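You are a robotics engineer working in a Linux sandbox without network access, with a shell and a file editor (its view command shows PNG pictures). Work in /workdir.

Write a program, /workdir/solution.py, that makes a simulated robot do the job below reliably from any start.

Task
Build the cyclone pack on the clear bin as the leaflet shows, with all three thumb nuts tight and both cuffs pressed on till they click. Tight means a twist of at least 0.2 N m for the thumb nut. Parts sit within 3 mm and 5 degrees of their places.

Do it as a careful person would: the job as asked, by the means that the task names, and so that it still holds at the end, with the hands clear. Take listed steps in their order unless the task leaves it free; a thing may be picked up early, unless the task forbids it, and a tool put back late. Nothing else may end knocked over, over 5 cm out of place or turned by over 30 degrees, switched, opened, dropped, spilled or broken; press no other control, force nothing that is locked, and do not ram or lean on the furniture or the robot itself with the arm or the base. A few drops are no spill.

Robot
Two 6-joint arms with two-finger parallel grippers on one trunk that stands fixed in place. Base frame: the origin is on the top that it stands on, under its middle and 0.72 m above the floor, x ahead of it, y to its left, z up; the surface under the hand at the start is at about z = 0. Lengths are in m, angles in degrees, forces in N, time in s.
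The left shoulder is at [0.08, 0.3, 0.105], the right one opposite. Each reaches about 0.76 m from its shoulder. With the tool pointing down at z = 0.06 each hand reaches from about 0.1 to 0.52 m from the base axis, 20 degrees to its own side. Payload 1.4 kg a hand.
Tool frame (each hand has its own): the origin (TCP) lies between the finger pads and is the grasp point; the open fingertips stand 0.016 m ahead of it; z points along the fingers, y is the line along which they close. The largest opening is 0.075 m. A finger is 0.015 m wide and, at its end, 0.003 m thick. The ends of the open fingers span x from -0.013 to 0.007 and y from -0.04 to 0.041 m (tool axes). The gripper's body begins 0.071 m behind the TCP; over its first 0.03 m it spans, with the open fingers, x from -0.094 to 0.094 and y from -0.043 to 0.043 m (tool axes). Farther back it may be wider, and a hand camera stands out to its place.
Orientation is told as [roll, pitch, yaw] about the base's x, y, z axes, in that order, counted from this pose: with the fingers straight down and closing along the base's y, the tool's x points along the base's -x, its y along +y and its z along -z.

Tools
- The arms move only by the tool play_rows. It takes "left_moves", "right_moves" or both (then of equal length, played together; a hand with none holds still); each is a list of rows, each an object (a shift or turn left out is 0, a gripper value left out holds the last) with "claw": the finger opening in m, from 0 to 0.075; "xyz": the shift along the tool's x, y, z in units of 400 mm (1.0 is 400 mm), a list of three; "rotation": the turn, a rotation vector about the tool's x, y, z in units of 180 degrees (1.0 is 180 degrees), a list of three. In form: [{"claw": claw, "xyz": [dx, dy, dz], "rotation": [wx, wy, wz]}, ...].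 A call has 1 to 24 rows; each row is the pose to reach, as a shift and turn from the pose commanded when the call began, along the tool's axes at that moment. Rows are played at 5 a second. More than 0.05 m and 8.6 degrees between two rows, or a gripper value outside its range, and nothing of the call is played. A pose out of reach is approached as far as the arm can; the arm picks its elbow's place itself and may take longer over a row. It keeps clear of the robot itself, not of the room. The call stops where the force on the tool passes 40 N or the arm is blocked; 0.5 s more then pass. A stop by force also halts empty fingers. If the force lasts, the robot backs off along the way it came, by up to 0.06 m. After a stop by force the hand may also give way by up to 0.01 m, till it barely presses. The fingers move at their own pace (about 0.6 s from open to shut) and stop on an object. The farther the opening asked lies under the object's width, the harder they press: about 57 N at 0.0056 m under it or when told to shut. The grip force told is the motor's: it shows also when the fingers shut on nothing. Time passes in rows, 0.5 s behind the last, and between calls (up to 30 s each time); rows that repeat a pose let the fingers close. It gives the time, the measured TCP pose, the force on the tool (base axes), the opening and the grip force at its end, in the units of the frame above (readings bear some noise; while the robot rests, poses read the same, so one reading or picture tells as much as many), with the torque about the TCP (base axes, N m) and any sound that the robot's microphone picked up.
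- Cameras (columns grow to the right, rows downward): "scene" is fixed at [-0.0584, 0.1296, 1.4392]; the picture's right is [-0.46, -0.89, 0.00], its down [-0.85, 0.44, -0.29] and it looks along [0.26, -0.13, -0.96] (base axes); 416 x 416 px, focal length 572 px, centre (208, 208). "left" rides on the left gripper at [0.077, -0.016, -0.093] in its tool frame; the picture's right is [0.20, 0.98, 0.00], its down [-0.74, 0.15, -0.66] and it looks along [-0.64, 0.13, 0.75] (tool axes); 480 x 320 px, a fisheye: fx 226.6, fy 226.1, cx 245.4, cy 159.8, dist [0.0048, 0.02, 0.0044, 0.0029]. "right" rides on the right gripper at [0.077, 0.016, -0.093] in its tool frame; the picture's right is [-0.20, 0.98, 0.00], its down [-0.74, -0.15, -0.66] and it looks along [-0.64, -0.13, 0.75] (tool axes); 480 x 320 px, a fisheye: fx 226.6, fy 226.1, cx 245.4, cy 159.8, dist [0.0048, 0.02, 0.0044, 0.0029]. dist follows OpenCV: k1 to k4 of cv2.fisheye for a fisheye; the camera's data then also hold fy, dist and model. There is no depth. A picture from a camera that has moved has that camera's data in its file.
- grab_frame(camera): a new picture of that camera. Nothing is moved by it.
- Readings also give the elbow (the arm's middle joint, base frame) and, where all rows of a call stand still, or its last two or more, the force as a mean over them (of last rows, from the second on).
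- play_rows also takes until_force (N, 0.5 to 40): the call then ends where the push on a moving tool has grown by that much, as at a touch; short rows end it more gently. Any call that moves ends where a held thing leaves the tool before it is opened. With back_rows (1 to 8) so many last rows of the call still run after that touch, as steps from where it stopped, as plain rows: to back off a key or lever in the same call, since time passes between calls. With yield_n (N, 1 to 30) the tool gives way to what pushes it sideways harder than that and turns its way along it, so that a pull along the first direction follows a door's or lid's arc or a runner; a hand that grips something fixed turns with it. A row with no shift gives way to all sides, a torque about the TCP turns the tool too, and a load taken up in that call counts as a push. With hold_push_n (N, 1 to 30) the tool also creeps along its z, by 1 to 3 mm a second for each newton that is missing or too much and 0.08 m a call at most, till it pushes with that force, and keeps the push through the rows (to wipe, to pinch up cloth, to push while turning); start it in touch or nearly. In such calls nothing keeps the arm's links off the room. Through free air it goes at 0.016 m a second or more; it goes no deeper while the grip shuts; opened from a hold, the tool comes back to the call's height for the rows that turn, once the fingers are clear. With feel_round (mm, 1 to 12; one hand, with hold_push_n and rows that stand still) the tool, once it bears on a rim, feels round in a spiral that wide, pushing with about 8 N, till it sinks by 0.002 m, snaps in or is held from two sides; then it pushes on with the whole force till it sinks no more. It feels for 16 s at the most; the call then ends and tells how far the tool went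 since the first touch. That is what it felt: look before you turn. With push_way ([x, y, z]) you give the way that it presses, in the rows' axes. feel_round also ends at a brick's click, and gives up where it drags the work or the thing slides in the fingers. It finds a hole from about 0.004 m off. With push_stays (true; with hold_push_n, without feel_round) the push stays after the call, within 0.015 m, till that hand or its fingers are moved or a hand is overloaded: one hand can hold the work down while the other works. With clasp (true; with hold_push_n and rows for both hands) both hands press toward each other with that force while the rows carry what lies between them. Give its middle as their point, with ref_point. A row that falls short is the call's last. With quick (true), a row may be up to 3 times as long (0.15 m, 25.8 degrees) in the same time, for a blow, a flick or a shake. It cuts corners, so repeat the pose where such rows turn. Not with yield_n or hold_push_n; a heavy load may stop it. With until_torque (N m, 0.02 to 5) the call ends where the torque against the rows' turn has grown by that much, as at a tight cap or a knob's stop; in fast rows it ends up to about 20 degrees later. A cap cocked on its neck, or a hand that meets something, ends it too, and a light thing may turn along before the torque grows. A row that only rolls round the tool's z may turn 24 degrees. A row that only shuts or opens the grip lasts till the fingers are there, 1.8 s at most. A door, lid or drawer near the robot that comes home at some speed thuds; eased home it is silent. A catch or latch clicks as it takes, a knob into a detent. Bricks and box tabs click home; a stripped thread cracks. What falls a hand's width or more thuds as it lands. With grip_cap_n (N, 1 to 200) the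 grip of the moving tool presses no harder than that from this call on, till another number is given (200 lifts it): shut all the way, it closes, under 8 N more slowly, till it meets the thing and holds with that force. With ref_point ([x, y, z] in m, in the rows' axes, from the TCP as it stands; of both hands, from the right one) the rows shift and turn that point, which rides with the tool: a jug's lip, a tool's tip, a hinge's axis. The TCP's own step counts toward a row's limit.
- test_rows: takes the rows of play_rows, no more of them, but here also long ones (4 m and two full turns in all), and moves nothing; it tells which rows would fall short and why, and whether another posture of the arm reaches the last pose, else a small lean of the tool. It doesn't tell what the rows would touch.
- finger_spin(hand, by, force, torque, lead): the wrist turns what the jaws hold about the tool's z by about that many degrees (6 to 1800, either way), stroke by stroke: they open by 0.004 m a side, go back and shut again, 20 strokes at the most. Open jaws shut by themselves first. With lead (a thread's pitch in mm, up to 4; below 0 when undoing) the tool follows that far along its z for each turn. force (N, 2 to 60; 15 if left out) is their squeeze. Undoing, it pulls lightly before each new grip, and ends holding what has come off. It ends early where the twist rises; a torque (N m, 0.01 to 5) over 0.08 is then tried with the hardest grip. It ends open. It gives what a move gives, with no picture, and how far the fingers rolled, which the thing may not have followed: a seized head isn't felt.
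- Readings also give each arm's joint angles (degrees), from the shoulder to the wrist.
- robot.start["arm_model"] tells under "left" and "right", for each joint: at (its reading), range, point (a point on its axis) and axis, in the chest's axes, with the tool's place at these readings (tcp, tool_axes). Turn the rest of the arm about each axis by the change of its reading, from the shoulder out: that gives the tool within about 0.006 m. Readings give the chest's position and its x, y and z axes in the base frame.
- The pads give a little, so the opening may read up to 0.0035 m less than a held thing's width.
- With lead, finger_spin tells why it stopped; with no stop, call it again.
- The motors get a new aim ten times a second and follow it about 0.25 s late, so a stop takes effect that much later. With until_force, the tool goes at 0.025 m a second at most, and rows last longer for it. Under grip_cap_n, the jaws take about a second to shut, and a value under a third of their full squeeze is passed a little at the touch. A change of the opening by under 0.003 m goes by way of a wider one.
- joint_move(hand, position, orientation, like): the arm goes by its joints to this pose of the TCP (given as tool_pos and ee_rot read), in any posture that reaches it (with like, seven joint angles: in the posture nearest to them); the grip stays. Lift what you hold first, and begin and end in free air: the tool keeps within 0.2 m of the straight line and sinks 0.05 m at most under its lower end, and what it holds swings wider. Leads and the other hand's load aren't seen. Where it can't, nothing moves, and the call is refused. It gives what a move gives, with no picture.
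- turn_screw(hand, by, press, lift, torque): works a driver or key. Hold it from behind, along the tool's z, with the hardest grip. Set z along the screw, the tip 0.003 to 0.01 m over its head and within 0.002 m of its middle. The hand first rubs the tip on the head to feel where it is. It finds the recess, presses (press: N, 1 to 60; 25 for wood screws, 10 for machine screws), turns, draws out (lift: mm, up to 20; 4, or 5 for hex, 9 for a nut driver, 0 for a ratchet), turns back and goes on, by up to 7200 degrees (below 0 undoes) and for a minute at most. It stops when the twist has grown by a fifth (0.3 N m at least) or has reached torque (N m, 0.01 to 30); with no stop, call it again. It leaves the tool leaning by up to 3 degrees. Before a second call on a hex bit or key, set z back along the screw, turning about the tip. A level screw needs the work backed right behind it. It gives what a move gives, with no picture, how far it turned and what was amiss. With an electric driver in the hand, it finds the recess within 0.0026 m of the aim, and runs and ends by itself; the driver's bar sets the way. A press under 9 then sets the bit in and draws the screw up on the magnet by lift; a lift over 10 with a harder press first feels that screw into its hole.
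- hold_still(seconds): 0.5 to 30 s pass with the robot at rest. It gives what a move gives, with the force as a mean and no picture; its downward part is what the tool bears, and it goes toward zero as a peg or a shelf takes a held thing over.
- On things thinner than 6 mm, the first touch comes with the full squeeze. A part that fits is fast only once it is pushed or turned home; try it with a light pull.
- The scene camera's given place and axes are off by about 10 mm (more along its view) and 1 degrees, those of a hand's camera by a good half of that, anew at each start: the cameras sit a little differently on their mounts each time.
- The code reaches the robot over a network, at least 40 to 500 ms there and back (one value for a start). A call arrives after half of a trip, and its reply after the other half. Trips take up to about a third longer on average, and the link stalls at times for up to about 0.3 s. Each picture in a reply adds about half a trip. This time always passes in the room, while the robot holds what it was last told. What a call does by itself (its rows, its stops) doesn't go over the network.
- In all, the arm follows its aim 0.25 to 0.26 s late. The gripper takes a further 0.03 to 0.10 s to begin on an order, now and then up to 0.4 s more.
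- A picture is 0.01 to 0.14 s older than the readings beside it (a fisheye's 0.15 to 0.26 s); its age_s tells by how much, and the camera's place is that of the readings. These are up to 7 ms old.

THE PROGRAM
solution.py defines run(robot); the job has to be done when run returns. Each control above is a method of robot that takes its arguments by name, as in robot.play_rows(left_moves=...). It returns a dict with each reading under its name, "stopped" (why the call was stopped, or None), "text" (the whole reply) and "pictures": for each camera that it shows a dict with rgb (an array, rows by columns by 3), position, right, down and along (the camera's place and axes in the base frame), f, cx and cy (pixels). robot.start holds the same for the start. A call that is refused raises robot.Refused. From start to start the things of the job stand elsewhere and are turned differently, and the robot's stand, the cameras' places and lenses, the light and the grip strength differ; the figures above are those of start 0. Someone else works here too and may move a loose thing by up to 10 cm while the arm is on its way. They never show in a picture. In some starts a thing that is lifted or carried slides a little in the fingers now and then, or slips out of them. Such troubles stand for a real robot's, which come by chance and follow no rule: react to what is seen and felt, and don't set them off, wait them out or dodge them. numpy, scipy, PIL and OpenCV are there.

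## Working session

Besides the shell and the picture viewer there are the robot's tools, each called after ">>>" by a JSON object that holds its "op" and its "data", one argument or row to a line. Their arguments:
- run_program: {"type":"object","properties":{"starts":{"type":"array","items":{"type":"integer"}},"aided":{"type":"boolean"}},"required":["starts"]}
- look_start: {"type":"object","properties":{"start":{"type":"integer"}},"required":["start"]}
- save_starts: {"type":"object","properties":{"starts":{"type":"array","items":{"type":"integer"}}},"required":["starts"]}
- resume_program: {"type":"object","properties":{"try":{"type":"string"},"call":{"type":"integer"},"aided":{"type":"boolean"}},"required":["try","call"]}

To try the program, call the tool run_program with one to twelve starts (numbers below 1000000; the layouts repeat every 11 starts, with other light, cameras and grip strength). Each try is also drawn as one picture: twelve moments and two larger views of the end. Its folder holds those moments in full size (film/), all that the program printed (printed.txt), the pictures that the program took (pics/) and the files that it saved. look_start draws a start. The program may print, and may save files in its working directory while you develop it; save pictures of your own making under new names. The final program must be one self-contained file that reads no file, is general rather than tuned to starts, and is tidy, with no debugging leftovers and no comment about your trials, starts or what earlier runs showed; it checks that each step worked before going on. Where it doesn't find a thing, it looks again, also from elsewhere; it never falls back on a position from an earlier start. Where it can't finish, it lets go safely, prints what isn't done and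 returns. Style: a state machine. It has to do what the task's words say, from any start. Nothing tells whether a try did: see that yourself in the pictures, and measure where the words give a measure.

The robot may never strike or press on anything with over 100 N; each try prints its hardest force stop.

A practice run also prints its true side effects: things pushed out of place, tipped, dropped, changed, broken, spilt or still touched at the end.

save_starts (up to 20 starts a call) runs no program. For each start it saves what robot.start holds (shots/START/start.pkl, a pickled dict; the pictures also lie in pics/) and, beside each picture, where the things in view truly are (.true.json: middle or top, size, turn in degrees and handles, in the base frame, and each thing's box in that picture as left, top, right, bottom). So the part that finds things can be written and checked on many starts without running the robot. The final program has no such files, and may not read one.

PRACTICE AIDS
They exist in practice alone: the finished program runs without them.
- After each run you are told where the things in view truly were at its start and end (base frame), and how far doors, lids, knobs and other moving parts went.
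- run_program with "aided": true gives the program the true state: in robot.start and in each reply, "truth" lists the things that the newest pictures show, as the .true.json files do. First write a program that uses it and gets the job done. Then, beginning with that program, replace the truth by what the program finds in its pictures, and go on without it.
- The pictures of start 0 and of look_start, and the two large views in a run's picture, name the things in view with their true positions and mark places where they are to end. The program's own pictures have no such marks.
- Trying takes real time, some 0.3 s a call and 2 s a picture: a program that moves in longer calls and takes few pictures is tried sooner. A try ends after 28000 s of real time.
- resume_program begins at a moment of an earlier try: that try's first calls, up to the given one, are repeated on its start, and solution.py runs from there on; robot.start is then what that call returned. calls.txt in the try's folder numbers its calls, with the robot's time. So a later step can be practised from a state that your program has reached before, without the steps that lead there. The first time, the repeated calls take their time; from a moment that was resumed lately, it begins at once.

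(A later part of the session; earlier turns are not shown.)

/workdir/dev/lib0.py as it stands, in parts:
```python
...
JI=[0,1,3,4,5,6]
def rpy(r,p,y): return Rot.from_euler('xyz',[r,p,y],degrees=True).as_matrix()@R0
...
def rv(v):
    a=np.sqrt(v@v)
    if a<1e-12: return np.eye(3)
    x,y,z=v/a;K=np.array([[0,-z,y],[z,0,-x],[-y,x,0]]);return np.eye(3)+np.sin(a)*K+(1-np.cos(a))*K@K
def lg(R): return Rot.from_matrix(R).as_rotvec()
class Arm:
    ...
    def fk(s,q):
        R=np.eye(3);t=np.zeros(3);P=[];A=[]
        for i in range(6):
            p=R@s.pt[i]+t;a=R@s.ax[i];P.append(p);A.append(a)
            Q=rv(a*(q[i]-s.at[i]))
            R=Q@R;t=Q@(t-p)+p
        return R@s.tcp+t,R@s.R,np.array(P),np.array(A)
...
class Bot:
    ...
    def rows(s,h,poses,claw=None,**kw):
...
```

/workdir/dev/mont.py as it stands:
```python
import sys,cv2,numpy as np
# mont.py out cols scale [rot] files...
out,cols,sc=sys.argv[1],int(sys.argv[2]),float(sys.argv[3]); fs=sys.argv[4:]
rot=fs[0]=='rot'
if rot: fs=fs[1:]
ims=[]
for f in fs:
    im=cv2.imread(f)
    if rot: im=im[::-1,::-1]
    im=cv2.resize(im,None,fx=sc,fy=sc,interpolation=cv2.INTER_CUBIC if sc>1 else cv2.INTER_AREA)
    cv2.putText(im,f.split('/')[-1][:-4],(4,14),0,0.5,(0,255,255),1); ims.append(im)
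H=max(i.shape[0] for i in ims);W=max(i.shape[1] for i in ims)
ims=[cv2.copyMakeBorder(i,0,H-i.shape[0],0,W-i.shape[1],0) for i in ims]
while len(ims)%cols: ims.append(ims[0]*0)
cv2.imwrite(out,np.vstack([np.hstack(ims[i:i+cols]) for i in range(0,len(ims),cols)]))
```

>>> {"op": "run_program", "data": {
  "starts": [0,5,2],
  "aided": true
}}

```text
start 0: the program ran to its end; ended at 137 s after 92 calls; force stops 0; side effects: none; picture: runs/004_start0/film.png
truly, at the start (base frame, m): red dust tube middle [0.243, 0.09, 0.039], turned -56.0 degrees; mesh shroud middle [0.147, 0.116, 0.026], turned 93.0 degrees; black cone carrier middle [0.256, 0.241, 0.022], turned -174.0 degrees; purple cone middle [0.373, -0.118, 0.022], turned 17.0 degrees; purple cone middle [0.137, -0.222, 0.022], turned 64.0 degrees; purple cone middle [0.243, -0.34, 0.022], turned 123.0 degrees; purple cone middle [0.189, -0.209, 0.022], turned 9.0 degrees; purple cone middle [0.237, -0.285, 0.022], turned 178.0 degrees; purple cone middle [0.487, -0.354, 0.022], turned -19.0 degrees; orange gasket middle [0.476, 0.255, 0.008], turned -90.0 degrees; grey vortex plate middle [0.416, -0.245, 0.018], turned -90.0 degrees; white pleated filter middle [0.15, -0.078, 0.016], turned 153.0 degrees; blue foam sleeve middle [0.131, 0.013, 0.016], turned 73.0 degrees; purple filter lid middle [0.571, -0.216, 0.03], turned 86.0 degrees; thumb nut middle [0.334, 0.092, 0.008], turned 107.0 degrees; thumb nut middle [0.53, -0.003, 0.008], turned -124.0 degrees
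truly, at the end (base frame, m): red dust tube middle [0.243, 0.09, 0.039], turned -56.0 degrees; mesh shroud middle [0.147, 0.116, 0.026], turned 93.0 degrees; black cone carrier middle [0.256, 0.241, 0.022], turned -174.0 degrees; purple cone middle [0.373, -0.118, 0.022], turned 17.0 degrees; purple cone middle [0.137, -0.222, 0.022], turned 64.0 degrees; purple cone middle [0.243, -0.34, 0.022], turned 123.0 degrees; purple cone middle [0.189, -0.209, 0.022], turned 9.0 degrees; purple cone middle [0.237, -0.285, 0.022], turned 178.0 degrees; purple cone middle [0.487, -0.354, 0.022], turned -19.0 degrees; orange gasket middle [0.476, 0.255, 0.008], turned -90.0 degrees; grey vortex plate middle [0.416, -0.245, 0.018], turned -90.0 degrees; white pleated filter middle [0.15, -0.078, 0.016], turned 153.0 degrees; blue foam sleeve middle [0.131, 0.013, 0.016], turned 73.0 degrees; purple filter lid middle [0.571, -0.216, 0.03], turned 86.0 degrees; thumb nut middle [0.334, 0.092, 0.008], turned 107.0 degrees; thumb nut middle [0.53, -0.003, 0.008], turned -124.0 degrees

start 5: the program ran to its end; ended at 133 s after 92 calls; force stops 0; side effects: none; picture: runs/004_start5/film.png
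truly, at the start (base frame, m): red dust tube middle [0.212, 0.108, 0.039], turned 66.0 degrees; mesh shroud middle [0.333, 0.15, 0.026], turned -91.0 degrees; black cone carrier middle [0.26, 0.296, 0.022], turned -58.0 degrees; purple cone middle [0.276, 0.041, 0.022], turned 177.0 degrees; purple cone middle [0.081, -0.055, 0.022], turned -167.0 degrees; purple cone middle [0.114, -0.104, 0.022], turned -161.0 degrees; purple cone middle [0.489, 0.013, 0.022], turned 10.0 degrees; purple cone middle [0.342, -0.341, 0.022], turned 120.0 degrees; purple cone middle [0.487, -0.107, 0.022], turned -117.0 degrees; orange gasket middle [0.462, 0.213, 0.008], turned -86.0 degrees; grey vortex plate middle [0.382, -0.235, 0.018], turned -94.0 degrees; white pleated filter middle [0.396, -0.119, 0.016], turned -94.0 degrees; blue foam sleeve middle [0.212, -0.055, 0.016], turned -127.0 degrees; purple filter lid middle [0.598, -0.256, 0.03], turned -165.0 degrees; thumb nut middle [0.517, -0.054, 0.008], turned 103.0 degrees; thumb nut middle [0.33, -0.12, 0.008], turned -120.0 degrees
truly, at the end (base frame, m): red dust tube middle [0.212, 0.108, 0.039], turned 66.0 degrees; mesh shroud middle [0.333, 0.15, 0.026], turned -91.0 degrees; black cone carrier middle [0.26, 0.296, 0.022], turned -58.0 degrees; purple cone middle [0.276, 0.041, 0.022], turned 177.0 degrees; purple cone middle [0.081, -0.055, 0.022], turned -167.0 degrees; purple cone middle [0.114, -0.104, 0.022], turned -161.0 degrees; purple cone middle [0.489, 0.013, 0.022], turned 10.0 degrees; purple cone middle [0.342, -0.341, 0.022], turned 120.0 degrees; purple cone middle [0.487, -0.107, 0.022], turned -117.0 degrees; orange gasket middle [0.462, 0.213, 0.008], turned -86.0 degrees; grey vortex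 plate middle [0.382, -0.235, 0.018], turned -94.0 degrees; white pleated filter middle [0.396, -0.119, 0.016], turned -94.0 degrees; blue foam sleeve middle [0.212, -0.055, 0.016], turned -127.0 degrees; purple filter lid middle [0.598, -0.256, 0.03], turned -165.0 degrees; thumb nut middle [0.517, -0.054, 0.008], turned 103.0 degrees; thumb nut middle [0.33, -0.12, 0.008], turned -120.0 degrees

start 2: the program ran to its end; ended at 169 s after 92 calls; force stops 0; side effects: none; picture: runs/004_start2/film.png
truly, at the start (base frame, m): red dust tube middle [0.22, -0.069, 0.039], turned -139.0 degrees; mesh shroud middle [0.475, 0.122, 0.026], turned 90.0 degrees; black cone carrier middle [0.219, 0.235, 0.022], turned 145.0 degrees; purple cone middle [0.132, -0.254, 0.022], turned 113.0 degrees; purple cone middle [0.237, 0.035, 0.022], turned 166.0 degrees; purple cone middle [0.161, 0.07, 0.022], turned -155.0 degrees; purple cone middle [0.315, -0.253, 0.022], turned 170.0 degrees; purple cone middle [0.144, -0.095, 0.022], turned -68.0 degrees; purple cone middle [0.261, -0.308, 0.022], turned 111.0 degrees; orange gasket middle [0.431, 0.342, 0.008], turned -169.0 degrees; grey vortex plate middle [0.426, -0.277, 0.018], turned -92.0 degrees; white pleated filter middle [0.235, -0.244, 0.016], turned 26.0 degrees; blue foam sleeve middle [0.5, -0.046, 0.016], turned -135.0 degrees; purple filter lid middle [0.59, -0.239, 0.03], turned -7.0 degrees; thumb nut middle [0.351, -0.101, 0.008], turned 53.0 degrees; thumb nut middle [0.502, 0.052, 0.008], turned -93.0 degrees
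truly, at the end (base frame, m): red dust tube middle [0.22, -0.069, 0.039], turned -139.0 degrees; mesh shroud middle [0.475, 0.122, 0.026], turned 90.0 degrees; black cone carrier middle [0.219, 0.235, 0.022], turned 145.0 degrees; purple cone middle [0.132, -0.254, 0.022], turned 113.0 degrees; purple cone middle [0.237, 0.035, 0.022], turned 166.0 degrees; purple cone middle [0.161, 0.07, 0.022], turned -155.0 degrees; purple cone middle [0.315, -0.253, 0.022], turned 170.0 degrees; purple cone middle [0.144, -0.095, 0.022], turned -68.0 degrees; purple cone middle [0.261, -0.308, 0.022], turned 111.0 degrees; orange gasket middle [0.431, 0.342, 0.008], turned -169.0 degrees; grey vortex plate middle [0.426, -0.277, 0.018], turned -92.0 degrees; white pleated filter middle [0.235, -0.244, 0.016], turned 26.0 degrees; blue foam sleeve middle [0.5, -0.046, 0.016], turned -135.0 degrees; purple filter lid middle [0.59, -0.239, 0.03], turned -7.0 degrees; thumb nut middle [0.351, -0.101, 0.008], turned 53.0 degrees; thumb nut middle [0.502, 0.052, 0.008], turned -93.0 degrees
```

```bash
cd /workdir; ls -la --time-style=full-iso runs/*/log.pkl runs/*/solution.py
```

```text
-rw-r--r-- 1 agent agent     1371 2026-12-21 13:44:19.268408177 +0000 runs/003_start0/solution.py
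-rw-r--r-- 1 agent agent 22055960 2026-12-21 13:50:31.275789638 +0000 runs/004_start0/log.pkl
-rw-r--r-- 1 agent agent     4139 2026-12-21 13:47:51.887047332 +0000 runs/004_start0/solution.py
-rw-r--r-- 1 agent agent 22056169 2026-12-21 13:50:37.503789890 +0000 runs/004_start2/log.pkl
-rw-r--r-- 1 agent agent     4139 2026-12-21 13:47:43.414476291 +0000 runs/004_start2/solution.py
-rw-r--r-- 1 agent agent 22056047 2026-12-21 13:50:28.087789509 +0000 runs/004_start5/log.pkl
-rw-r--r-- 1 agent agent     4139 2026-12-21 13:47:50.610148716 +0000 runs/004_start5/solution.py
```

```bash
cd /workdir; python3 dev/mont.py v/a.png 4 1 rot $(ls runs/004_start0/pics/*_left.png | tail -n +2 | head -20)
```

```text
(no output)
```

View /workdir/v/a.png

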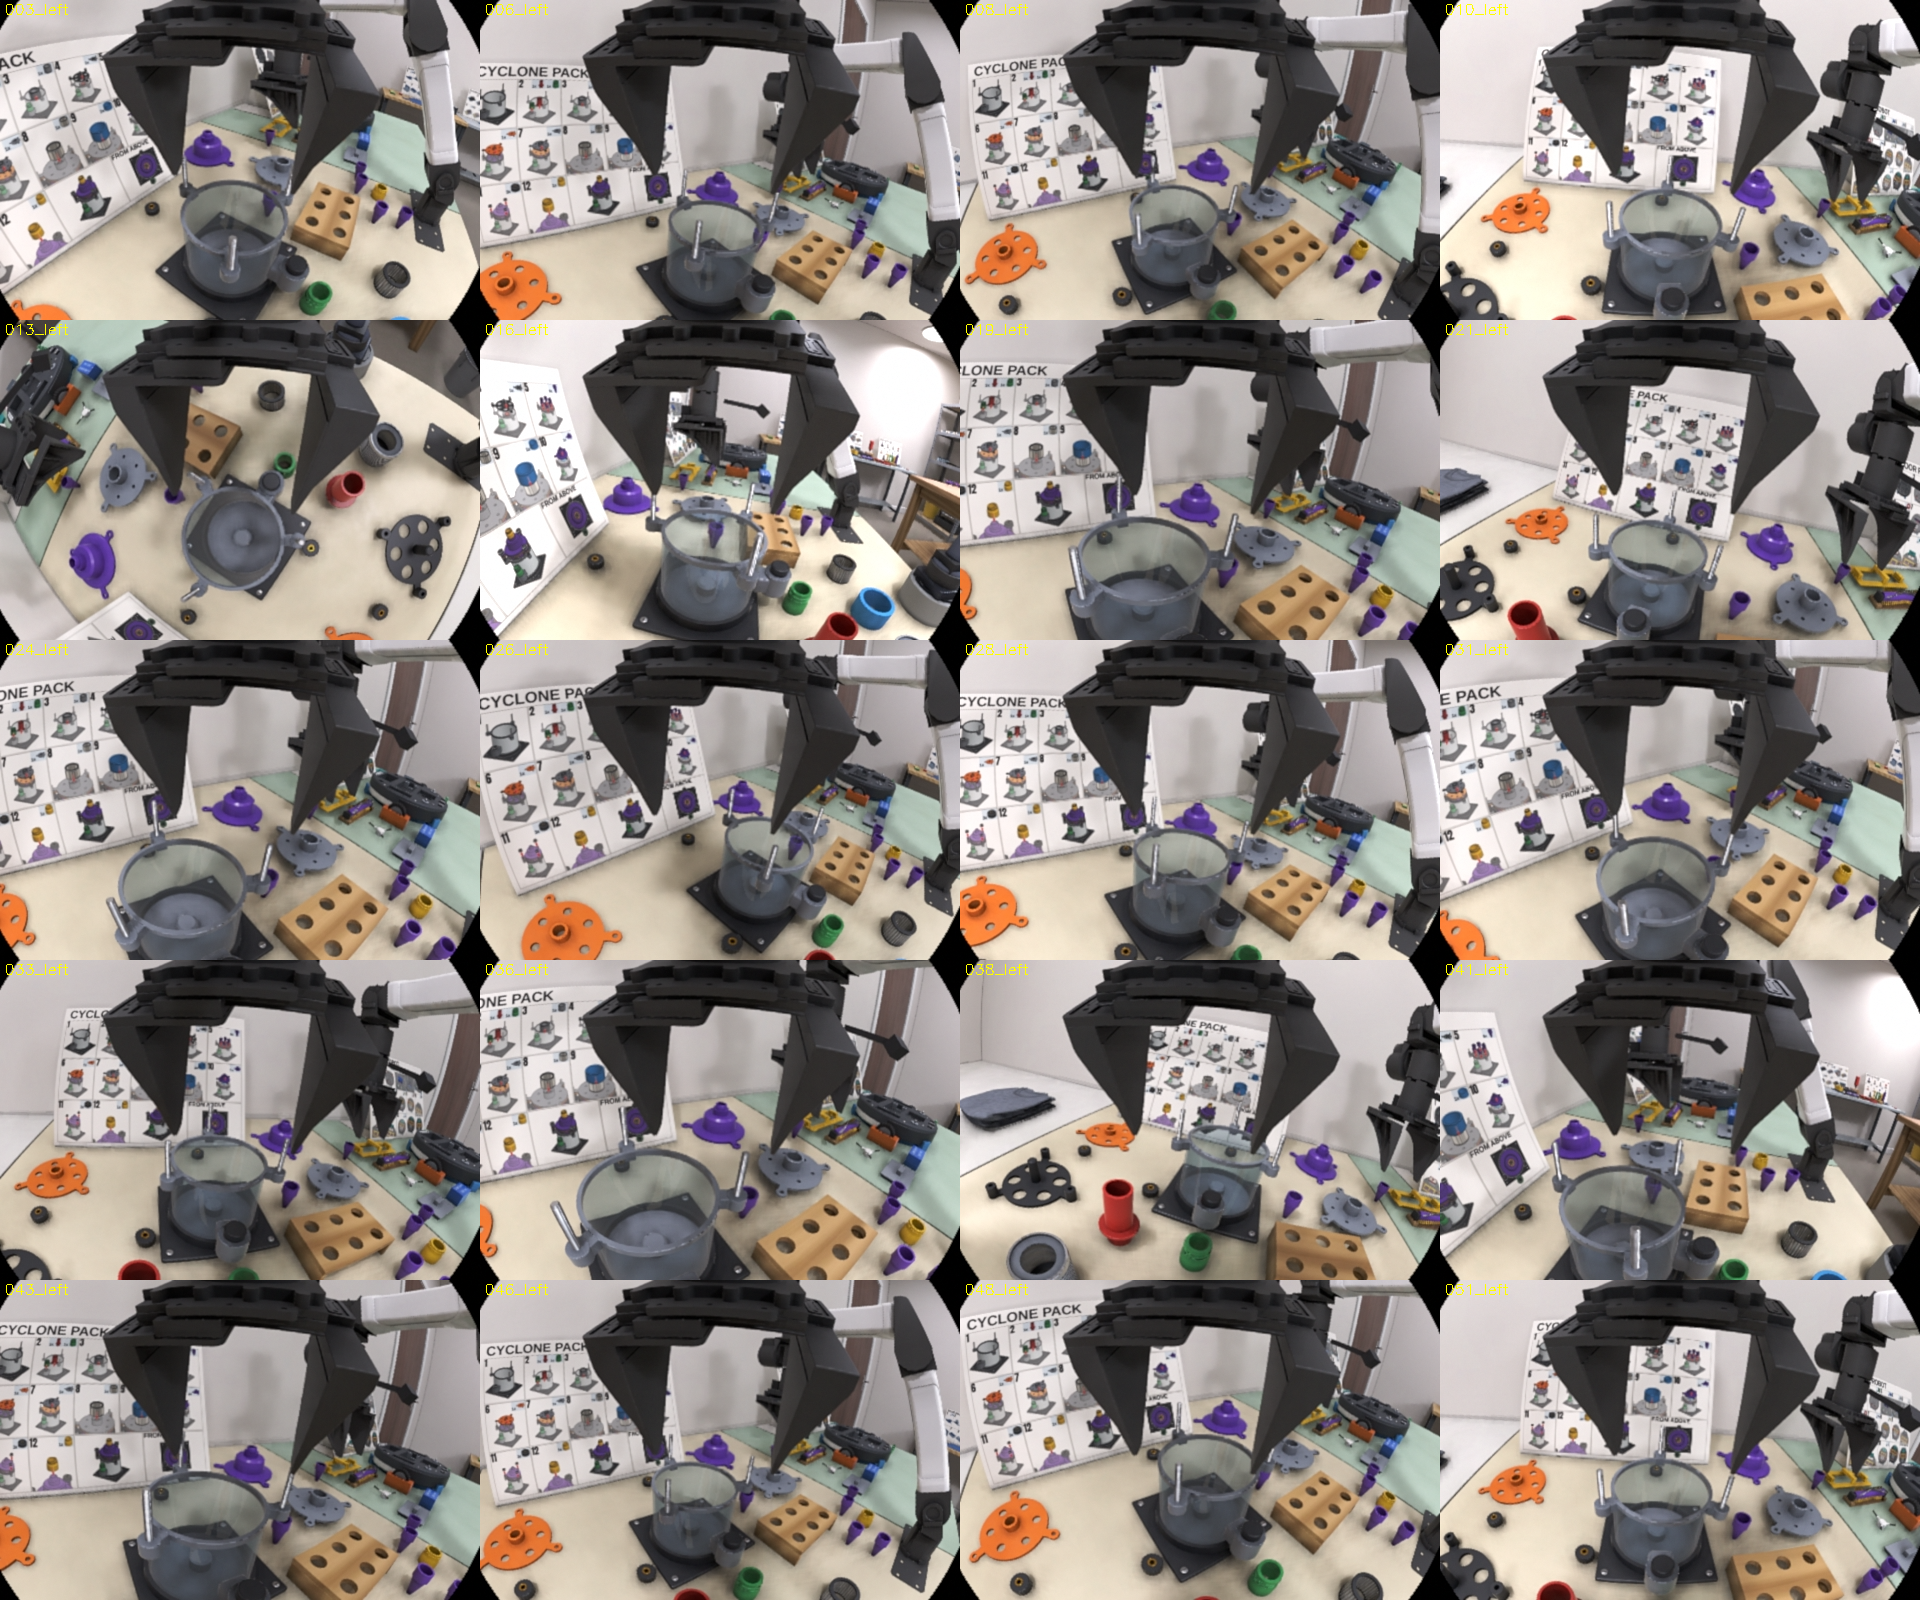

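```bash
cd /workdir; cat > dev/an1.py <<'EOF'
import sys; sys.path.insert(0,'dev')
from lib0 import *
from scipy.optimize import least_squares
import itertools
def proj(pic,P,R,c,mode='fish'):
    X=(P-c)@R
    if mode=='pin': return np.c_[pic['cx']+pic['f']*X[:,0]/X[:,2],pic['cy']+pic['f']*X[:,1]/X[:,2]]
    r=np.hypot(X[:,0],X[:,1]);th=np.arctan2(r,X[:,2]);k=pic['dist'];t2=th*th
    d=th*(1+t2*(k[0]+t2*(k[1]+t2*(k[2]+t2*k[3]))))/r
    return np.c_[pic['cx']+pic['f']*d*X[:,0],pic['cy']+pic['fy']*d*X[:,1]]
S=np.array(list(itertools.product([-.5,.5],repeat=3)))
def corners(t): return np.array(t['centre'])+(S*t['size'])@rv(np.array([0,0,np.radians(t['yaw'])])).T
if __name__=='__main__':
  log=pickle.load(open(sys.argv[1],'rb'))
  n=0
  for k,c,r in log:
    if k!='pic': continue
    pic=r['pictures'][c]; R=np.c_[pic['right'],pic['down'],pic['along']]; p=pic['position']
    if n==0: print({a:b for a,b in pic.items() if a!='rgb'}); print(r['truth'][:3]); print(set(t['name'] for t in r['truth']))
    n+=1
print([t for t in r['truth']])
EOF
python3 dev/an1.py runs/004_start0/log.pkl; ls runs/004_start0/pics | head; 
```

```text
{'position': array([0.3083, 0.1456, 0.2652]), 'right': array([ 0.892 ,  0.4487, -0.0543]), 'down': array([ 0.2801, -0.4546,  0.8455]), 'along': array([ 0.3547, -0.7694, -0.5312]), 'f': 226.6, 'cx': 245.4, 'cy': 159.8, 'fy': 226.1, 'dist': array([0.0048, 0.02  , 0.0044, 0.0029]), 'model': 'fisheye', 'age_s': 0.186}
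[{'name': 'red dust tube', 'centre': [0.243, 0.09, 0.039], 'size': [0.048, 0.048, 0.078], 'yaw': -56.0, 'tilt': 0, 'foot_top_z': [0.0, 0.078]}, {'name': 'mesh shroud', 'centre': [0.147, 0.116, 0.026], 'size': [0.056, 0.056, 0.052], 'yaw': 93.0, 'tilt': 0, 'foot_top_z': [0.0, 0.052]}, {'name': 'black cone carrier', 'centre': [0.256, 0.241, 0.022], 'size': [0.138, 0.135, 0.043], 'yaw': -174.0, 'tilt': 0, 'foot_top_z': [0.0, 0.043]}]
{'mesh shroud', 'black cone carrier', 'white pleated filter', 'orange gasket', 'grey vortex plate', 'blue foam sleeve', 'purple cone', 'purple filter lid', 'thumb nut', 'red dust tube'}
[{'name': 'red dust tube', 'centre': [0.243, 0.09, 0.039], 'size': [0.048, 0.048, 0.078], 'yaw': -56.0, 'tilt': 0, 'foot_top_z': [0.0, 0.078]}, {'name': 'mesh shroud', 'centre': [0.147, 0.116, 0.026], 'size': [0.056, 0.056, 0.052], 'yaw': 93.0, 'tilt': 0, 'foot_top_z': [0.0, 0.052]}, {'name': 'black cone carrier', 'centre': [0.256, 0.241, 0.022], 'size': [0.138, 0.135, 0.043], 'yaw': -174.0, 'tilt': 0, 'foot_top_z': [0.0, 0.043]}, {'name': 'purple cone', 'centre': [0.373, -0.118, 0.022], 'size': [0.026, 0.026, 0.044], 'yaw': 17.0, 'tilt': 0, 'foot_top_z': [0.0, 0.044]}, {'name': 'purple cone', 'centre': [0.137, -0.222, 0.022], 'size': [0.026, 0.026, 0.044], 'yaw': 64.0, 'tilt': 0, 'foot_top_z': [0.0, 0.044]}, {'name': 'purple cone', 'centre': [0.243, -0.34, 0.022], 'size': [0.026, 0.026, 0.044], 'yaw': 123.0, 'tilt': 0, 'foot_top_z': [0.0, 0.044]}, {'name': 'purple cone', 'centre': [0.189, -0.209, 0.022], 'size': [0.026, 0.026, 0.044], 'yaw': 9.0, 'tilt': 0, 'foot_top_z': [0.0, 0.044]}, {'name': 'purple cone', 'centre': [0.237, -0.285, 0.022], 'size': [0.026, 0.026, 0.044], 'yaw': 178.0, 'tilt': 0, 'foot_top_z': [0.0, 0.044]}, {'name': 'purple cone', 'centre': [0.487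, -0.354, 0.022], 'size': [0.026, 0.026, 0.044], 'yaw': -19.0, 'tilt': 0, 'foot_top_z': [0.0, 0.044]}, {'name': 'orange gasket', 'centre': [0.476, 0.255, 0.008], 'size': [0.138, 0.135, 0.015], 'yaw': -90.0, 'tilt': 0, 'foot_top_z': [0.0, 0.015]}, {'name': 'grey vortex plate', 'centre': [0.416, -0.245, 0.018], 'size': [0.138, 0.135, 0.036], 'yaw': -90.0, 'tilt': 0, 'foot_top_z': [0.0, 0.036]}, {'name': 'white pleated filter', 'centre': [0.15, -0.078, 0.016], 'size': [0.045, 0.043, 0.032], 'yaw': 153.0, 'tilt': 0, 'foot_top_z': [0.0, 0.032]}, {'name': 'blue foam sleeve', 'centre': [0.131, 0.013, 0.016], 'size': [0.058, 0.055, 0.031], 'yaw': 73.0, 'tilt': 0, 'foot_top_z': [0.0, 0.031]}, {'name': 'purple filter lid', 'centre': [0.571, -0.216, 0.03], 'size': [0.138, 0.134, 0.06], 'yaw': 86.0, 'tilt': 0, 'foot_top_z': [0.0, 0.06]}, {'name': 'thumb nut', 'centre': [0.334, 0.092, 0.008], 'size': [0.026, 0.026, 0.015], 'yaw': 107.0, 'tilt': 0, 'foot_top_z': [0.0, 0.015]}, {'name': 'thumb nut', 'centre': [0.53, -0.003, 0.008], 'size': [0.026, 0.026, 0.015], 'yaw': -124.0, 'tilt': 0, 'foot_top_z': [0.0, 0.015]}]
000_left.json
000_left.png
000_right.json
000_right.png
000_scene.json
000_scene.png
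003_left.json
003_left.png
006_left.json
006_left.png
```

```bash
cd /workdir; cat > dev/sfm.py <<'EOF'
import sys; sys.path.insert(0,'dev')
from lib0 import *
import cv2
from scipy.optimize import least_squares
from scipy.sparse import lil_matrix
def intr(pic): return np.r_[pic['f'],pic['fy'],pic['cx'],pic['cy'],pic['dist']]
def projc(K,X):
    r=np.hypot(X[...,0],X[...,1])+1e-12;th=np.arctan2(r,X[...,2]);t2=th*th
    d=th*(1+t2*(K[...,4]+t2*(K[...,5]+t2*(K[...,6]+t2*K[...,7]))))/r
    return np.stack([K[...,2]+K[...,0]*d*X[...,0],K[...,3]+K[...,1]*d*X[...,1]],-1)
def rays(K,uv):
    x=(uv[...,0]-K[2])/K[0];y=(uv[...,1]-K[3])/K[1];d=np.hypot(x,y)+1e-12;th=d.copy()
    for _ in range(12):
        t2=th*th; th=th-(th*(1+t2*(K[4]+t2*(K[5]+t2*(K[6]+t2*K[7]))))-d)/(1+t2*(3*K[4]+t2*(5*K[5]+t2*(7*K[6]+9*t2*K[7]))))
    return np.stack([x/d*np.sin(th),y/d*np.sin(th),np.cos(th)],-1)
def views(path):
    log=pickle.load(open(path,'rb'));V=[];last=None;cmd={};prev={}
    for k,c,r in log:
        if k!='pic':
            if k=='move': cmd[c[0]]=c[1]; prev[c[0]]=np.radians(np.array(last[c[0]+'_joint angles'])[JI])
            last=r; continue
        if c=='scene': continue
        pic=r['pictures'][c]
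        V.append(dict(h=c,rgb=pic['rgb'],K=intr(pic),R=Rot.from_matrix(np.c_[pic['right'],pic['down'],pic['along']]).as_matrix(),c=np.array(pic['position']),q=np.radians(np.array(last[c+'_joint angles'])[JI]),cmd=cmd.get(c),qprev=prev.get(c),tp=np.array(last[c+'_tool_pos']),tR=rpy(*last[c+'_ee_rot']),force=last[c+'_force']))
    return log[0][2],V
if __name__=='__main__':
    st,V=views(sys.argv[1]+'/log.pkl')
    masks={}
    for h in ('left','right'):
        g=np.array([cv2.cvtColor(v['rgb'],cv2.COLOR_RGB2GRAY) for v in V if v['h']==h])
        m=(np.percentile(g,85,axis=0)>95).astype(np.uint8)
        masks[h]=cv2.erode(m,np.ones((9,9),np.uint8))
    sift=cv2.SIFT_create(contrastThreshold=0.02)
    for v in V:
        kp,de=sift.detectAndCompute(cv2.cvtColor(v['rgb'],cv2.COLOR_RGB2GRAY),masks[v['h']])
        v['uv']=np.array([k.pt for k in kp])-0.25; de=np.sqrt(de/de.sum(1,keepdims=True)); v['de']=de; v['b']=rays(v['K'],v['uv'])
    par={}
    def find(a):
        while par.setdefault(a,a)!=a: par[a]=par[par[a]];a=par[a]
        return a
    for i in range(len(V)):
        for j in range(i):
            a,b=V[i],V[j]
            D=2-2*a['de']@b['de'].T; o=np.argsort(D,1)[:,:2]; ii=np.arange(len(D))
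            ok=(D[ii,o[:,0]]<0.6*D[ii,o[:,1]])&(D.argmin(0)[o[:,0]]==ii); ii=ii[ok];jj=o[ok,0]
            if len(ii)<15: continue
            E,m=cv2.findEssentialMat(a['b'][ii,:2]/a['b'][ii,2:],b['b'][jj,:2]/b['b'][jj,2:],np.eye(3),cv2.RANSAC,0.999,1.2/226)
            if m is None or m.sum()<14: continue
            for x,y in zip(ii[m[:,0]>0],jj[m[:,0]>0]): par[find((i,x))]=find((j,y))
    tr={}
    for a in list(par): tr.setdefault(find(a),[]).append(a)
    tr=[t for t in tr.values() if len(t)>=3 and len(set(i for i,_ in t))==len(t)]
    print(len(tr),'tracks',np.bincount([i for t in tr for i,_ in t]))
    pickle.dump([[(i,V[i]['uv'][k]) for i,k in t] for t in tr],open(sys.argv[1]+'/tracks.pkl','wb'))
EOF
for s in 0 5 2; do python3 dev/sfm.py runs/004_start$s; done
```

```text
1953 tracks [281 411 465 392  36 146 381 334 407 351 419 372 340 406 209 178 379 404
 457 364 324 264 375 180 213 322 186 408 194 179 238 124 197 227 172 300
 249 171 372 227 184 202 227 222]
1974 tracks [215 365 366 377  20 134 326 295 353 336 394 340 335 332 213 152 362 348
 371 368 322 271 379 177 307 292 316 372 261 315 262 176 195 300 257 294
 244 234 361 281 207 329 255 316]
2108 tracks [259 378 368 338  39 150 362 306 360 319 351 340 313 353 213 179 352 329
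 371 356 298 242 446 229 281 305 290 415 293 258 259 193 240 337 289 315
 297 235 452 278 251 349 281 347]
```

```bash
cd /workdir; cat > dev/ba.py <<'EOF'
import sys; sys.path.insert(0,'dev')
from sfm import *
import scipy.sparse as sp, scipy.sparse.linalg as spl
d=sys.argv[1]
st,V=views(d+'/log.pkl'); T=pickle.load(open(d+'/tracks.pkl','rb'))
ci=np.array([i for t in T for i,_ in t]);pi=np.array([k for k,t in enumerate(T) for _ in t]);uv=np.array([u for t in T for _,u in t])
Rn=np.array([v['R'] for v in V]);cn=np.array([v['c'] for v in V]);hh=np.array([v['h']=='right' for v in V]).astype(int)
K0=np.array([V[0]['K'],V[-1]['K']])
R=Rn.copy();c=cn.copy();K=K0.copy()
def tri(R,c):
    b=np.einsum('nij,nj->ni',R[ci],rays(K0[0],uv));M=np.eye(3)-b[:,:,None]*b[:,None,:]
    A=np.zeros((len(T),3,3));y=np.zeros((len(T),3));np.add.at(A,pi,M);np.add.at(y,pi,np.einsum('nij,nj->ni',M,c[ci]))
    m=np.zeros((len(T),3));np.add.at(m,pi,c[ci]+0.4*b);m/=np.bincount(pi)[:,None]
    return np.linalg.solve(A+0.02*np.eye(3),(y+0.02*m)[...,None])[...,0]
P=tri(R,c);N=len(V)
def res(R,c,K,P): return projc(K[hh[ci]],np.einsum('nji,nj->ni',R[ci],P[pi]-c[ci]))-uv
for it in range(45):
    s=max(0.5,20*0.8**it); r=res(R,c,K,P); w=1/np.sqrt(1+(r**2).sum(1)/s**2)/s
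    cols=[];vals=[]
    e=1e-6
    for k in range(3):
        dv=np.eye(3)[k]*e
        cols+= [ci*6+k,ci*6+3+k,N*6+10+pi*3+k]
        g=(res(R,c+dv,K,P)-r)/e
        vals+= [g,(res(rv(dv)@R,c,K,P)-r)/e,-g]
    kk=[0,1,2,3,4]
    for k in kk:
        cols.append(N*6+hh[ci]*5+k); vals.append((res(R,c,K+np.eye(8)[k]*e,P)-r)/e)
    n=len(ci);rows=np.arange(2*n).reshape(n,2)
    J=sp.csr_matrix((np.concatenate([(v*w[:,None]).ravel() for v in vals]),(np.tile(rows.ravel(),len(vals)),np.concatenate([np.repeat(x,2) for x in cols]))),shape=(2*n,N*6+10+3*len(T)))
    ks=np.array([3,3,3,3,0.02])*(1 if it>25 else 1e-3)
    pw=np.r_[np.tile([1/0.008]*3+[1/0.08]*3,N),np.tile(1/ks,2),np.zeros(3*len(T))]**2
    x0=np.r_[np.c_[c-cn,Rot.from_matrix(R@Rn.transpose(0,2,1)).as_rotvec()].ravel(),(K-K0)[:,:5].ravel(),np.zeros(3*len(T))]
    H=(J.T@J+sp.diags(pw+np.r_[np.zeros(N*6+10),np.ones(3*len(T))*100])).tocsr();g=J.T@(r*w[:,None]).ravel()+pw*x0
    m=N*6+10;A=H[:m,:m].toarray();B=H[:m,m:];D=H[m:,m:].tobsr((3,3));Di=sp.bsr_matrix((np.linalg.inv(D.data),D.indices,D.indptr)).tocsr()
    BD=B@Di;dx=-np.linalg.solve(A-(BD@B.T).toarray(),g[:m]-BD@g[m:]);dp=-Di@(g[m:]+B.T@dx)
    dc=dx[:N*6].reshape(N,6);c=c+dc[:,:3];R=Rot.from_rotvec(dc[:,3:]).as_matrix()@R;K[:,:5]+=dx[N*6:].reshape(2,5);P=P+dp.reshape(-1,3)
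r=res(R,c,K,P);print('median err',np.median(np.linalg.norm(r,axis=1)),'dK',(K-K0)[:,:5].round(3))
pickle.dump(dict(R=R,c=c,K=K,P=P,err=np.bincount(pi,np.linalg.norm(r,axis=1))/np.bincount(pi)),open(d+'/ba.pkl','wb'))
if len(sys.argv)>2:
  for i,v in enumerate(V): print(v['h'][0],np.degrees(v['q']).round(),((c[i]-cn[i])*1e3).round(1),np.degrees(lg(Rn[i].T@R[i])).round(2))
EOF
python3 dev/ba.py runs/004_start0 v; python3 dev/ba.py runs/004_start5;python3 dev/ba.py runs/004_start2
```

```text
median err 0.23539725569579653 dK [[ 0.705  0.356 -0.377 -0.701 -0.001]
 [ 0.592  0.463 -0.291 -0.428 -0.   ]]
l [ 40.  23.  59.  84.  81. -34.] [-6.3  2.1  2.3] [-1.13  2.03 -0.55]
l [ 37.  -3.  92.  60.  79. -18.] [-3.4  1.9  1.1] [-1.31  0.63 -1.5 ]
l [48.  8. 73. 77. 90. -1.] [-6.6  2.  -0.8] [-1.81  1.19 -1.42]
l [ 51.  15.  70.  75. 101.  27.] [-7.7 -3.8 -0.9] [-1.96  0.59 -2.44]
l [  65.   22.   68.   84.  119. -100.] [-4.6 13.3  7.4] [ 0.45  4.49 -0.17]
l [ 28.  22.  65.  82.  60. -68.] [0.7 3.7 5.1] [ 0.47  1.02 -0.82]
l [48. 15. 78. 57. 88. -3.] [-10.3   1.9   0.6] [-1.38  0.79 -1.83]
l [ 58.  17.  67.  77. 112.  48.] [-8.2 -5.1 -2.1] [-1.6   0.2  -3.44]
l [48. 29. 52. 78. 89. -3.] [-13.5  -0.2  -0.1] [-1.66  1.11 -1.17]
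l [ 28.   9.  78.  74.  78. -32.] [-1.2 -2.6  3.6] [-1.36  1.36 -0.79]
l [ 42.  -2.  94.  58.  83. -12.] [-3.2  2.4  1.7] [-1.25  0.88 -1.67]
l [ 43.  24.  58.  79.  84. -17.] [-9.1  1.1  1.5] [-1.38  1.56 -1.  ]
l [53.  4. 87. 64. 99. 18.] [-6.5  0.6 -0.5] [-1.78  0.63 -2.3 ]
l [49. 30. 56. 72. 90. -0.] [-14.   -0.2   0.4] [-1.64  1.05 -1.31]
l [ 67.   3.  89.  75. 115.  64.] [-2.5 -3.  -1.4] [-1.44  0.23 -3.67]
l [ 41.  19.  67.  75.  68. -49.] [-5.3  7.2  2.3] [-0.13  1.28 -0.72]
l [46.  9. 87. 53. 89. -2.] [-8.2  1.2  0.9] [-1.48  0.68 -1.99]
l [46. -3. 90. 67. 86. -8.] [-4.   3.3 -0.1] [-1.58  0.89 -1.42]
l [42. 12. 79. 73. 87. -9.] [-5.7 -1.1  1.8] [-1.88  1.36 -1.  ]
l [ 52.  16.  69.  76. 100.  28.] [-8.2 -3.  -0.6] [-1.92  0.69 -2.35]
l [ 47.  22.  56.  81. 102.  29.] [-10.2  -7.4  -0.9] [-1.93  0.23 -2.47]
l [ 54.  24.  60.  82. 107.  50.] [-6.9 -6.7 -0.8] [-1.76  0.32 -3.05]
r [ 52.  20.  66.  75. 112.  47.] [12.5 -4.2  0.4] [ 1.66 -5.02  1.82]
r [ 36.  22.  64.  80.  75. -47.] [-4.  -1.8 -1.8] [-0.32 -3.57  4.56]
r [49.  7. 84. 66. 97. 16.] [ 8.2  0.9 -1.1] [ 1.53 -4.25  3.22]
r [ 65.   4.  88.  66. 117.  48.] [14.9  1.6 -2.1] [ 1.42 -5.04  1.04]
r [48. 23. 67. 70. 95. 13.] [ 9.6 -2.9  0.7] [ 1.49 -4.14  3.36]
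r [ 52.  27.  60.  80. 108.  53.] [16.  -5.2  1.1] [ 1.68 -5.17  2.33]
r [46. 23. 57. 84. 92.  7.] [ 6.9 -0.4 -1.5] [ 1.45 -3.7   3.93]
r [45. 19. 73. 67. 95. 12.] [ 7.3 -1.9  0.2] [ 1.56 -3.95  3.37]
r [ 40.   9.  75.  71.  78. -24.] [-1.   1.1 -2.5] [ 0.43 -3.77  3.84]
r [ 38.  -8.  98.  66.  79. -21.] [-2.6  8.  -2.9] [ 0.36 -3.66  3.89]
r [ 32.   5.  79.  79.  73. -46.] [-7.   4.2 -3.1] [-0.46 -3.63  4.34]
r [44. 17. 67. 73. 92.  5.] [ 6.4 -2.3 -0.8] [ 1.31 -4.04  3.62]
r [42.  8. 86. 62. 88. -4.] [ 3.3  1.6 -0.8] [ 1.08 -3.89  3.55]
r [ 62.  15.  78.  65. 117.  48.] [17.1 -2.5 -0.4] [ 1.46 -5.11  1.09]
r [56. 14. 77. 79. 99. 40.] [14.2  2.7 -0.3] [ 1.81 -4.46  3.14]
r [50. 10. 82. 72. 94. 13.] [ 8.5  3.6 -0.9] [ 1.58 -3.88  3.68]
r [ 47.  29.  56.  81. 112.  57.] [11.  -6.8  1.7] [ 1.7  -5.06  1.82]
r [ 56.  10.  81.  67. 104.  32.] [12.8  0.2 -0.2] [ 1.66 -4.77  2.39]
r [ 38.  14.  79.  62.  69. -38.] [-0.7 -2.9 -1. ] [-0.2  -3.95  3.75]
r [47. 19. 70. 70. 93.  8.] [ 8.8 -2.3 -0.2] [ 1.42 -4.07  3.68]
r [ 32.   5.  79.  74.  71. -40.] [-6.   3.1 -3. ] [-0.28 -3.81  3.97]
r [50. 13. 70. 74. 93.  7.] [ 7.8 -0.1 -1.4] [ 1.4  -4.08  3.54]
median err 0.22600980900292086 dK [[ 0.69   0.506  0.264 -0.008 -0.   ]
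 [ 0.648  0.494  0.177  0.178 -0.   ]]
median err 0.2286933484631345 dK [[ 0.726  0.331  0.242  0.186 -0.   ]
 [ 0.47   0.352  0.416 -0.152  0.   ]]
```

```bash
cd /workdir; cat > dev/kfit.py <<'EOF'
import sys; sys.path.insert(0,'dev')
from sfm import *
np.set_printoptions(suppress=True,linewidth=200)
def grav(a,q):
    p,R,P,A=a.fk(q)
    ms=[(1.2,(P[1]+P[2])/2,1),(0.9,(P[2]+P[3])/2,2),(0.4,(P[3]+P[4])/2,3),(0.4,P[5],4),(0.6,p+R@np.array([-0.04,0,-0.09]),5)]
    t=np.zeros(6)
    for m,c,k in ms:
        for j in range(k+1): t[j]+=A[j]@np.cross(c-P[j],[0,0,-9.81*m])
    return t
for d in sys.argv[1:]:
    st,V=views(d+'/log.pkl');B=pickle.load(open(d+'/ba.pkl','rb'))
    arms={h:Arm(st['arm_model'][h],np.array(st['chest position'])) for h in ('left','right')}
    for v in V:
        a=arms[v['h']]; v['tau']=grav(a,v['q']); v['dir']=np.sign(v['q']-v['qprev'])
        p,R,_,_=a.fk(v['q']); v['fk']=(p,R)
    for name,use in [('off',[1,0,0,0]),('off+mount',[1,1,0,0]),('off+mount+grav',[1,1,1,0]),('all',[1,1,1,1])]:
        def f(x,full=False):
            out=[];G=rv(x[3:6])
            for i,v in enumerate(V):
                y=x[7:].reshape(2,24)[int(v['h']=='right')];a=arms[v['h']]
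                p,R,_,_=a.fk(v['q']+y[:6]+y[12:18]*v['tau']+y[18:]*v['dir']);p0,Rr=v['fk']
                Rc=R@Rr.T@v['R'];cc=p+R@Rr.T@(v['c']-p0)
                cc=cc+Rc@y[6:9];Rc=Rc@rv(y[9:12])
                out.append(np.r_[(G@B['c'][i]*(1+x[6])+x[:3]-cc)/0.0005,lg(Rc.T@G@B['R'][i])/0.002])
            if full: return np.array(out)*np.r_[[0.5]*3,[0.1146]*3]
            s=np.tile(np.r_[[0.05*use[0]]*6,[0.005*use[1]]*3,[0.01*use[1]]*3,[0.01*use[2]]*6,[0.01*use[3]]*6],2)+1e-7
            return np.r_[np.ravel(out),x[7:]/s]
        x=least_squares(f,np.zeros(55),x_scale=0.01,method='lm').x
        r=f(x,True);print(d,name,'rms mm/deg',np.sqrt((r**2).mean(0)).round(2),'gauge',x[:3].round(4),np.degrees(x[3:6]).round(2),x[6].round(4))
        if use[1]:
          for y in x[7:].reshape(2,24): print('    off',np.degrees(y[:6]).round(2),'mount',(y[6:9]*1e3).round(1),np.degrees(y[9:12]).round(2),'grav',np.degrees(y[12:18]).round(2),'bl',np.degrees(y[18:]).round(2))
EOF
python3 dev/kfit.py runs/004_start0 runs/004_start5 runs/004_start2
```

```text
runs/004_start0 off rms mm/deg [2.3  3.01 1.37 0.12 0.16 0.1 ] gauge [-0.0091 -0.0224  0.0066] [-0.25  0.92  0.52] 0.0024
runs/004_start0 off+mount rms mm/deg [0.53 0.54 0.48 0.07 0.1  0.08] gauge [-0.019  -0.0253  0.0067] [-0.55  1.09  2.8 ] 0.0301
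    off [ 1.15  0.12 -1.13 -0.21  0.33  5.69] mount [ -1.5  -0.9 -14.1] [-0.25  0.37  0.03] grav [0. 0. 0. 0. 0. 0.] bl [-0.  0. -0. -0.  0. -0.]
    off [-2.33 -0.2  -0.32  2.92 -1.95  0.53] mount [-3.8  4.8  0.1] [ 0.19 -0.13  0.07] grav [ 0.  0.  0.  0.  0. -0.] bl [-0.  0. -0.  0. -0.  0.]
runs/004_start0 off+mount+grav rms mm/deg [0.55 0.44 0.38 0.06 0.11 0.07] gauge [-0.0207 -0.0255  0.0054] [-0.54  1.2   2.73] 0.0327
    off [ 1.22 -0.14 -1.58 -0.43  0.27  5.72] mount [ -1.4  -1.4 -14.1] [-0.27  0.35  0.02] grav [0.   0.05 0.11 0.29 0.22 0.  ] bl [-0. -0. -0. -0.  0. -0.]
    off [-2.39 -0.72 -0.59  2.81 -2.    0.57] mount [-4.1  3.8  0.2] [ 0.12 -0.1   0.1 ] grav [ 0.    0.07  0.09  0.28  0.51 -0.  ] bl [-0. -0.  0.  0. -0.  0.]
runs/004_start0 all rms mm/deg [0.35 0.3  0.34 0.05 0.05 0.03] gauge [-0.0197 -0.0253  0.0062] [-0.47  1.23  2.72] 0.0301
    off [ 1.24  0.11 -1.7  -0.4   0.29  5.72] mount [ -1.3  -0.7 -14.4] [-0.3   0.35  0.03] grav [ 0.    0.03  0.13  0.19  0.2  -0.  ] bl [-0.15 -0.01 -0.02 -0.02 -0.06 -0.03]
    off [-2.46 -0.66 -0.51  2.69 -2.06  0.55] mount [-4.1  4.4 -0. ] [ 0.01 -0.07  0.14] grav [0.   0.07 0.08 0.36 0.85 0.  ] bl [-0.12 -0.04 -0.02  0.   -0.05 -0.02]
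runs/004_start5 off rms mm/deg [2.09 2.2  1.09 0.11 0.13 0.15] gauge [ 0.007   0.0079 -0.022 ] [ 0.89 -0.45 -0.73] 0.0106
runs/004_start5 off+mount rms mm/deg [0.55 0.44 0.33 0.07 0.09 0.08] gauge [0.0159 0.0131 0.0039] [ 1.2  -1.03 -0.11] -0.0305
    off [-0.28  0.53  0.16  0.82  1.85 -1.95] mount [-5.3  6.2  0.4] [-0.23 -0.04  0.25] grav [ 0.  0.  0. -0. -0.  0.] bl [-0. -0.  0.  0.  0. -0.]
    off [ 1.13  0.38  0.06 -0.94  0.83  0.8 ] mount [3.7 5.4 9.3] [-0.41 -0.24 -0.26] grav [ 0.  0.  0.  0. -0.  0.] bl [-0.  0.  0. -0.  0. -0.]
runs/004_start5 off+mount+grav rms mm/deg [0.55 0.41 0.33 0.05 0.09 0.08] gauge [0.0152 0.0129 0.0039] [ 1.19 -1.   -0.13] -0.0292
    off [-0.25  0.36 -1.04  0.98  1.82 -1.92] mount [-5.3  6.2  0.2] [-0.22 -0.04  0.27] grav [ 0.    0.03  0.23 -0.21 -0.02  0.  ] bl [-0. -0.  0.  0.  0. -0.]
    off [ 1.13  0.12 -0.66 -0.99  0.82  0.82] mount [3.5 5.  9.2] [-0.37 -0.25 -0.27] grav [ 0.    0.04  0.12  0.32 -0.17  0.  ] bl [-0. -0.  0.  0.  0. -0.]
runs/004_start5 all rms mm/deg [0.33 0.25 0.34 0.04 0.05 0.05] gauge [0.016  0.0131 0.0046] [ 1.2  -0.98 -0.12] -0.0307
    off [-0.3   0.33 -0.58  0.81  1.82 -1.97] mount [-5.3  7.  -0.3] [-0.24 -0.05  0.26] grav [ 0.    0.04  0.15 -0.13 -0.07  0.  ] bl [-0.12 -0.05 -0.02  0.02 -0.05 -0.03]
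    off [ 1.08  0.32 -0.34 -1.1   0.79  0.77] mount [3.5 5.9 8.6] [-0.44 -0.24 -0.23] grav [0.   0.03 0.06 0.31 0.14 0.  ] bl [-0.12 -0.    0.02  0.01 -0.04 -0.05]
runs/004_start2 off rms mm/deg [1.53 1.74 0.59 0.12 0.13 0.15] gauge [ 0.0106 -0.0077 -0.0008] [-0.19  0.02  0.6 ] -0.0277
runs/004_start2 off+mount rms mm/deg [0.44 0.44 0.4  0.08 0.11 0.08] gauge [ 0.0016 -0.0053  0.0052] [ 0.04 -0.28  0.29] -0.0177
    off [ 0.76 -0.    0.05 -2.12  0.96  3.13] mount [-4.7  2.  -5.2] [-0.15  0.01  0.02] grav [ 0.  0. -0.  0.  0. -0.] bl [-0.  0. -0. -0. -0. -0.]
    off [-1.08  0.37  0.17 -0.4  -0.78  1.6 ] mount [ 4.3  0.4 -4.7] [ 0.   -0.2  -0.25] grav [ 0.  0.  0.  0. -0. -0.] bl [-0.  0. -0. -0.  0.  0.]
runs/004_start2 off+mount+grav rms mm/deg [0.46 0.38 0.36 0.05 0.11 0.07] gauge [-0.0001 -0.005   0.0043] [ 0.1  -0.17  0.29] -0.0154
    off [ 0.8  -0.39 -0.08 -2.18  0.95  3.15] mount [-4.8  1.7 -5.3] [-0.18  0.01  0.  ] grav [ 0.    0.06  0.05  0.15  0.46 -0.  ] bl [-0. -0. -0. -0. -0. -0.]
    off [-1.06 -0.09  0.15 -0.67 -0.88  1.65] mount [ 4.1 -0.1 -5. ] [ 0.09 -0.21 -0.26] grav [ 0.    0.06  0.04  0.22 -0.35 -0.  ] bl [-0. -0. -0.  0.  0.  0.]
runs/004_start2 all rms mm/deg [0.31 0.22 0.36 0.05 0.07 0.04] gauge [ 0.0006 -0.0047  0.0057] [ 0.14 -0.13  0.3 ] -0.0178
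    off [ 0.8  -0.23 -0.11 -2.04  0.95  3.15] mount [-4.7  2.4 -5.6] [-0.2   0.03  0.01] grav [ 0.    0.05  0.04  0.04  0.33 -0.  ] bl [-0.11 -0.01 -0.02 -0.03 -0.08 -0.03]
    off [-1.09  0.08  0.27 -0.71 -0.95  1.64] mount [ 4.2  0.8 -5.4] [-0.   -0.2  -0.22] grav [0.   0.05 0.02 0.24 0.05 0.  ] bl [-0.12 -0.02 -0.02 -0.01 -0.03 -0.03]
```

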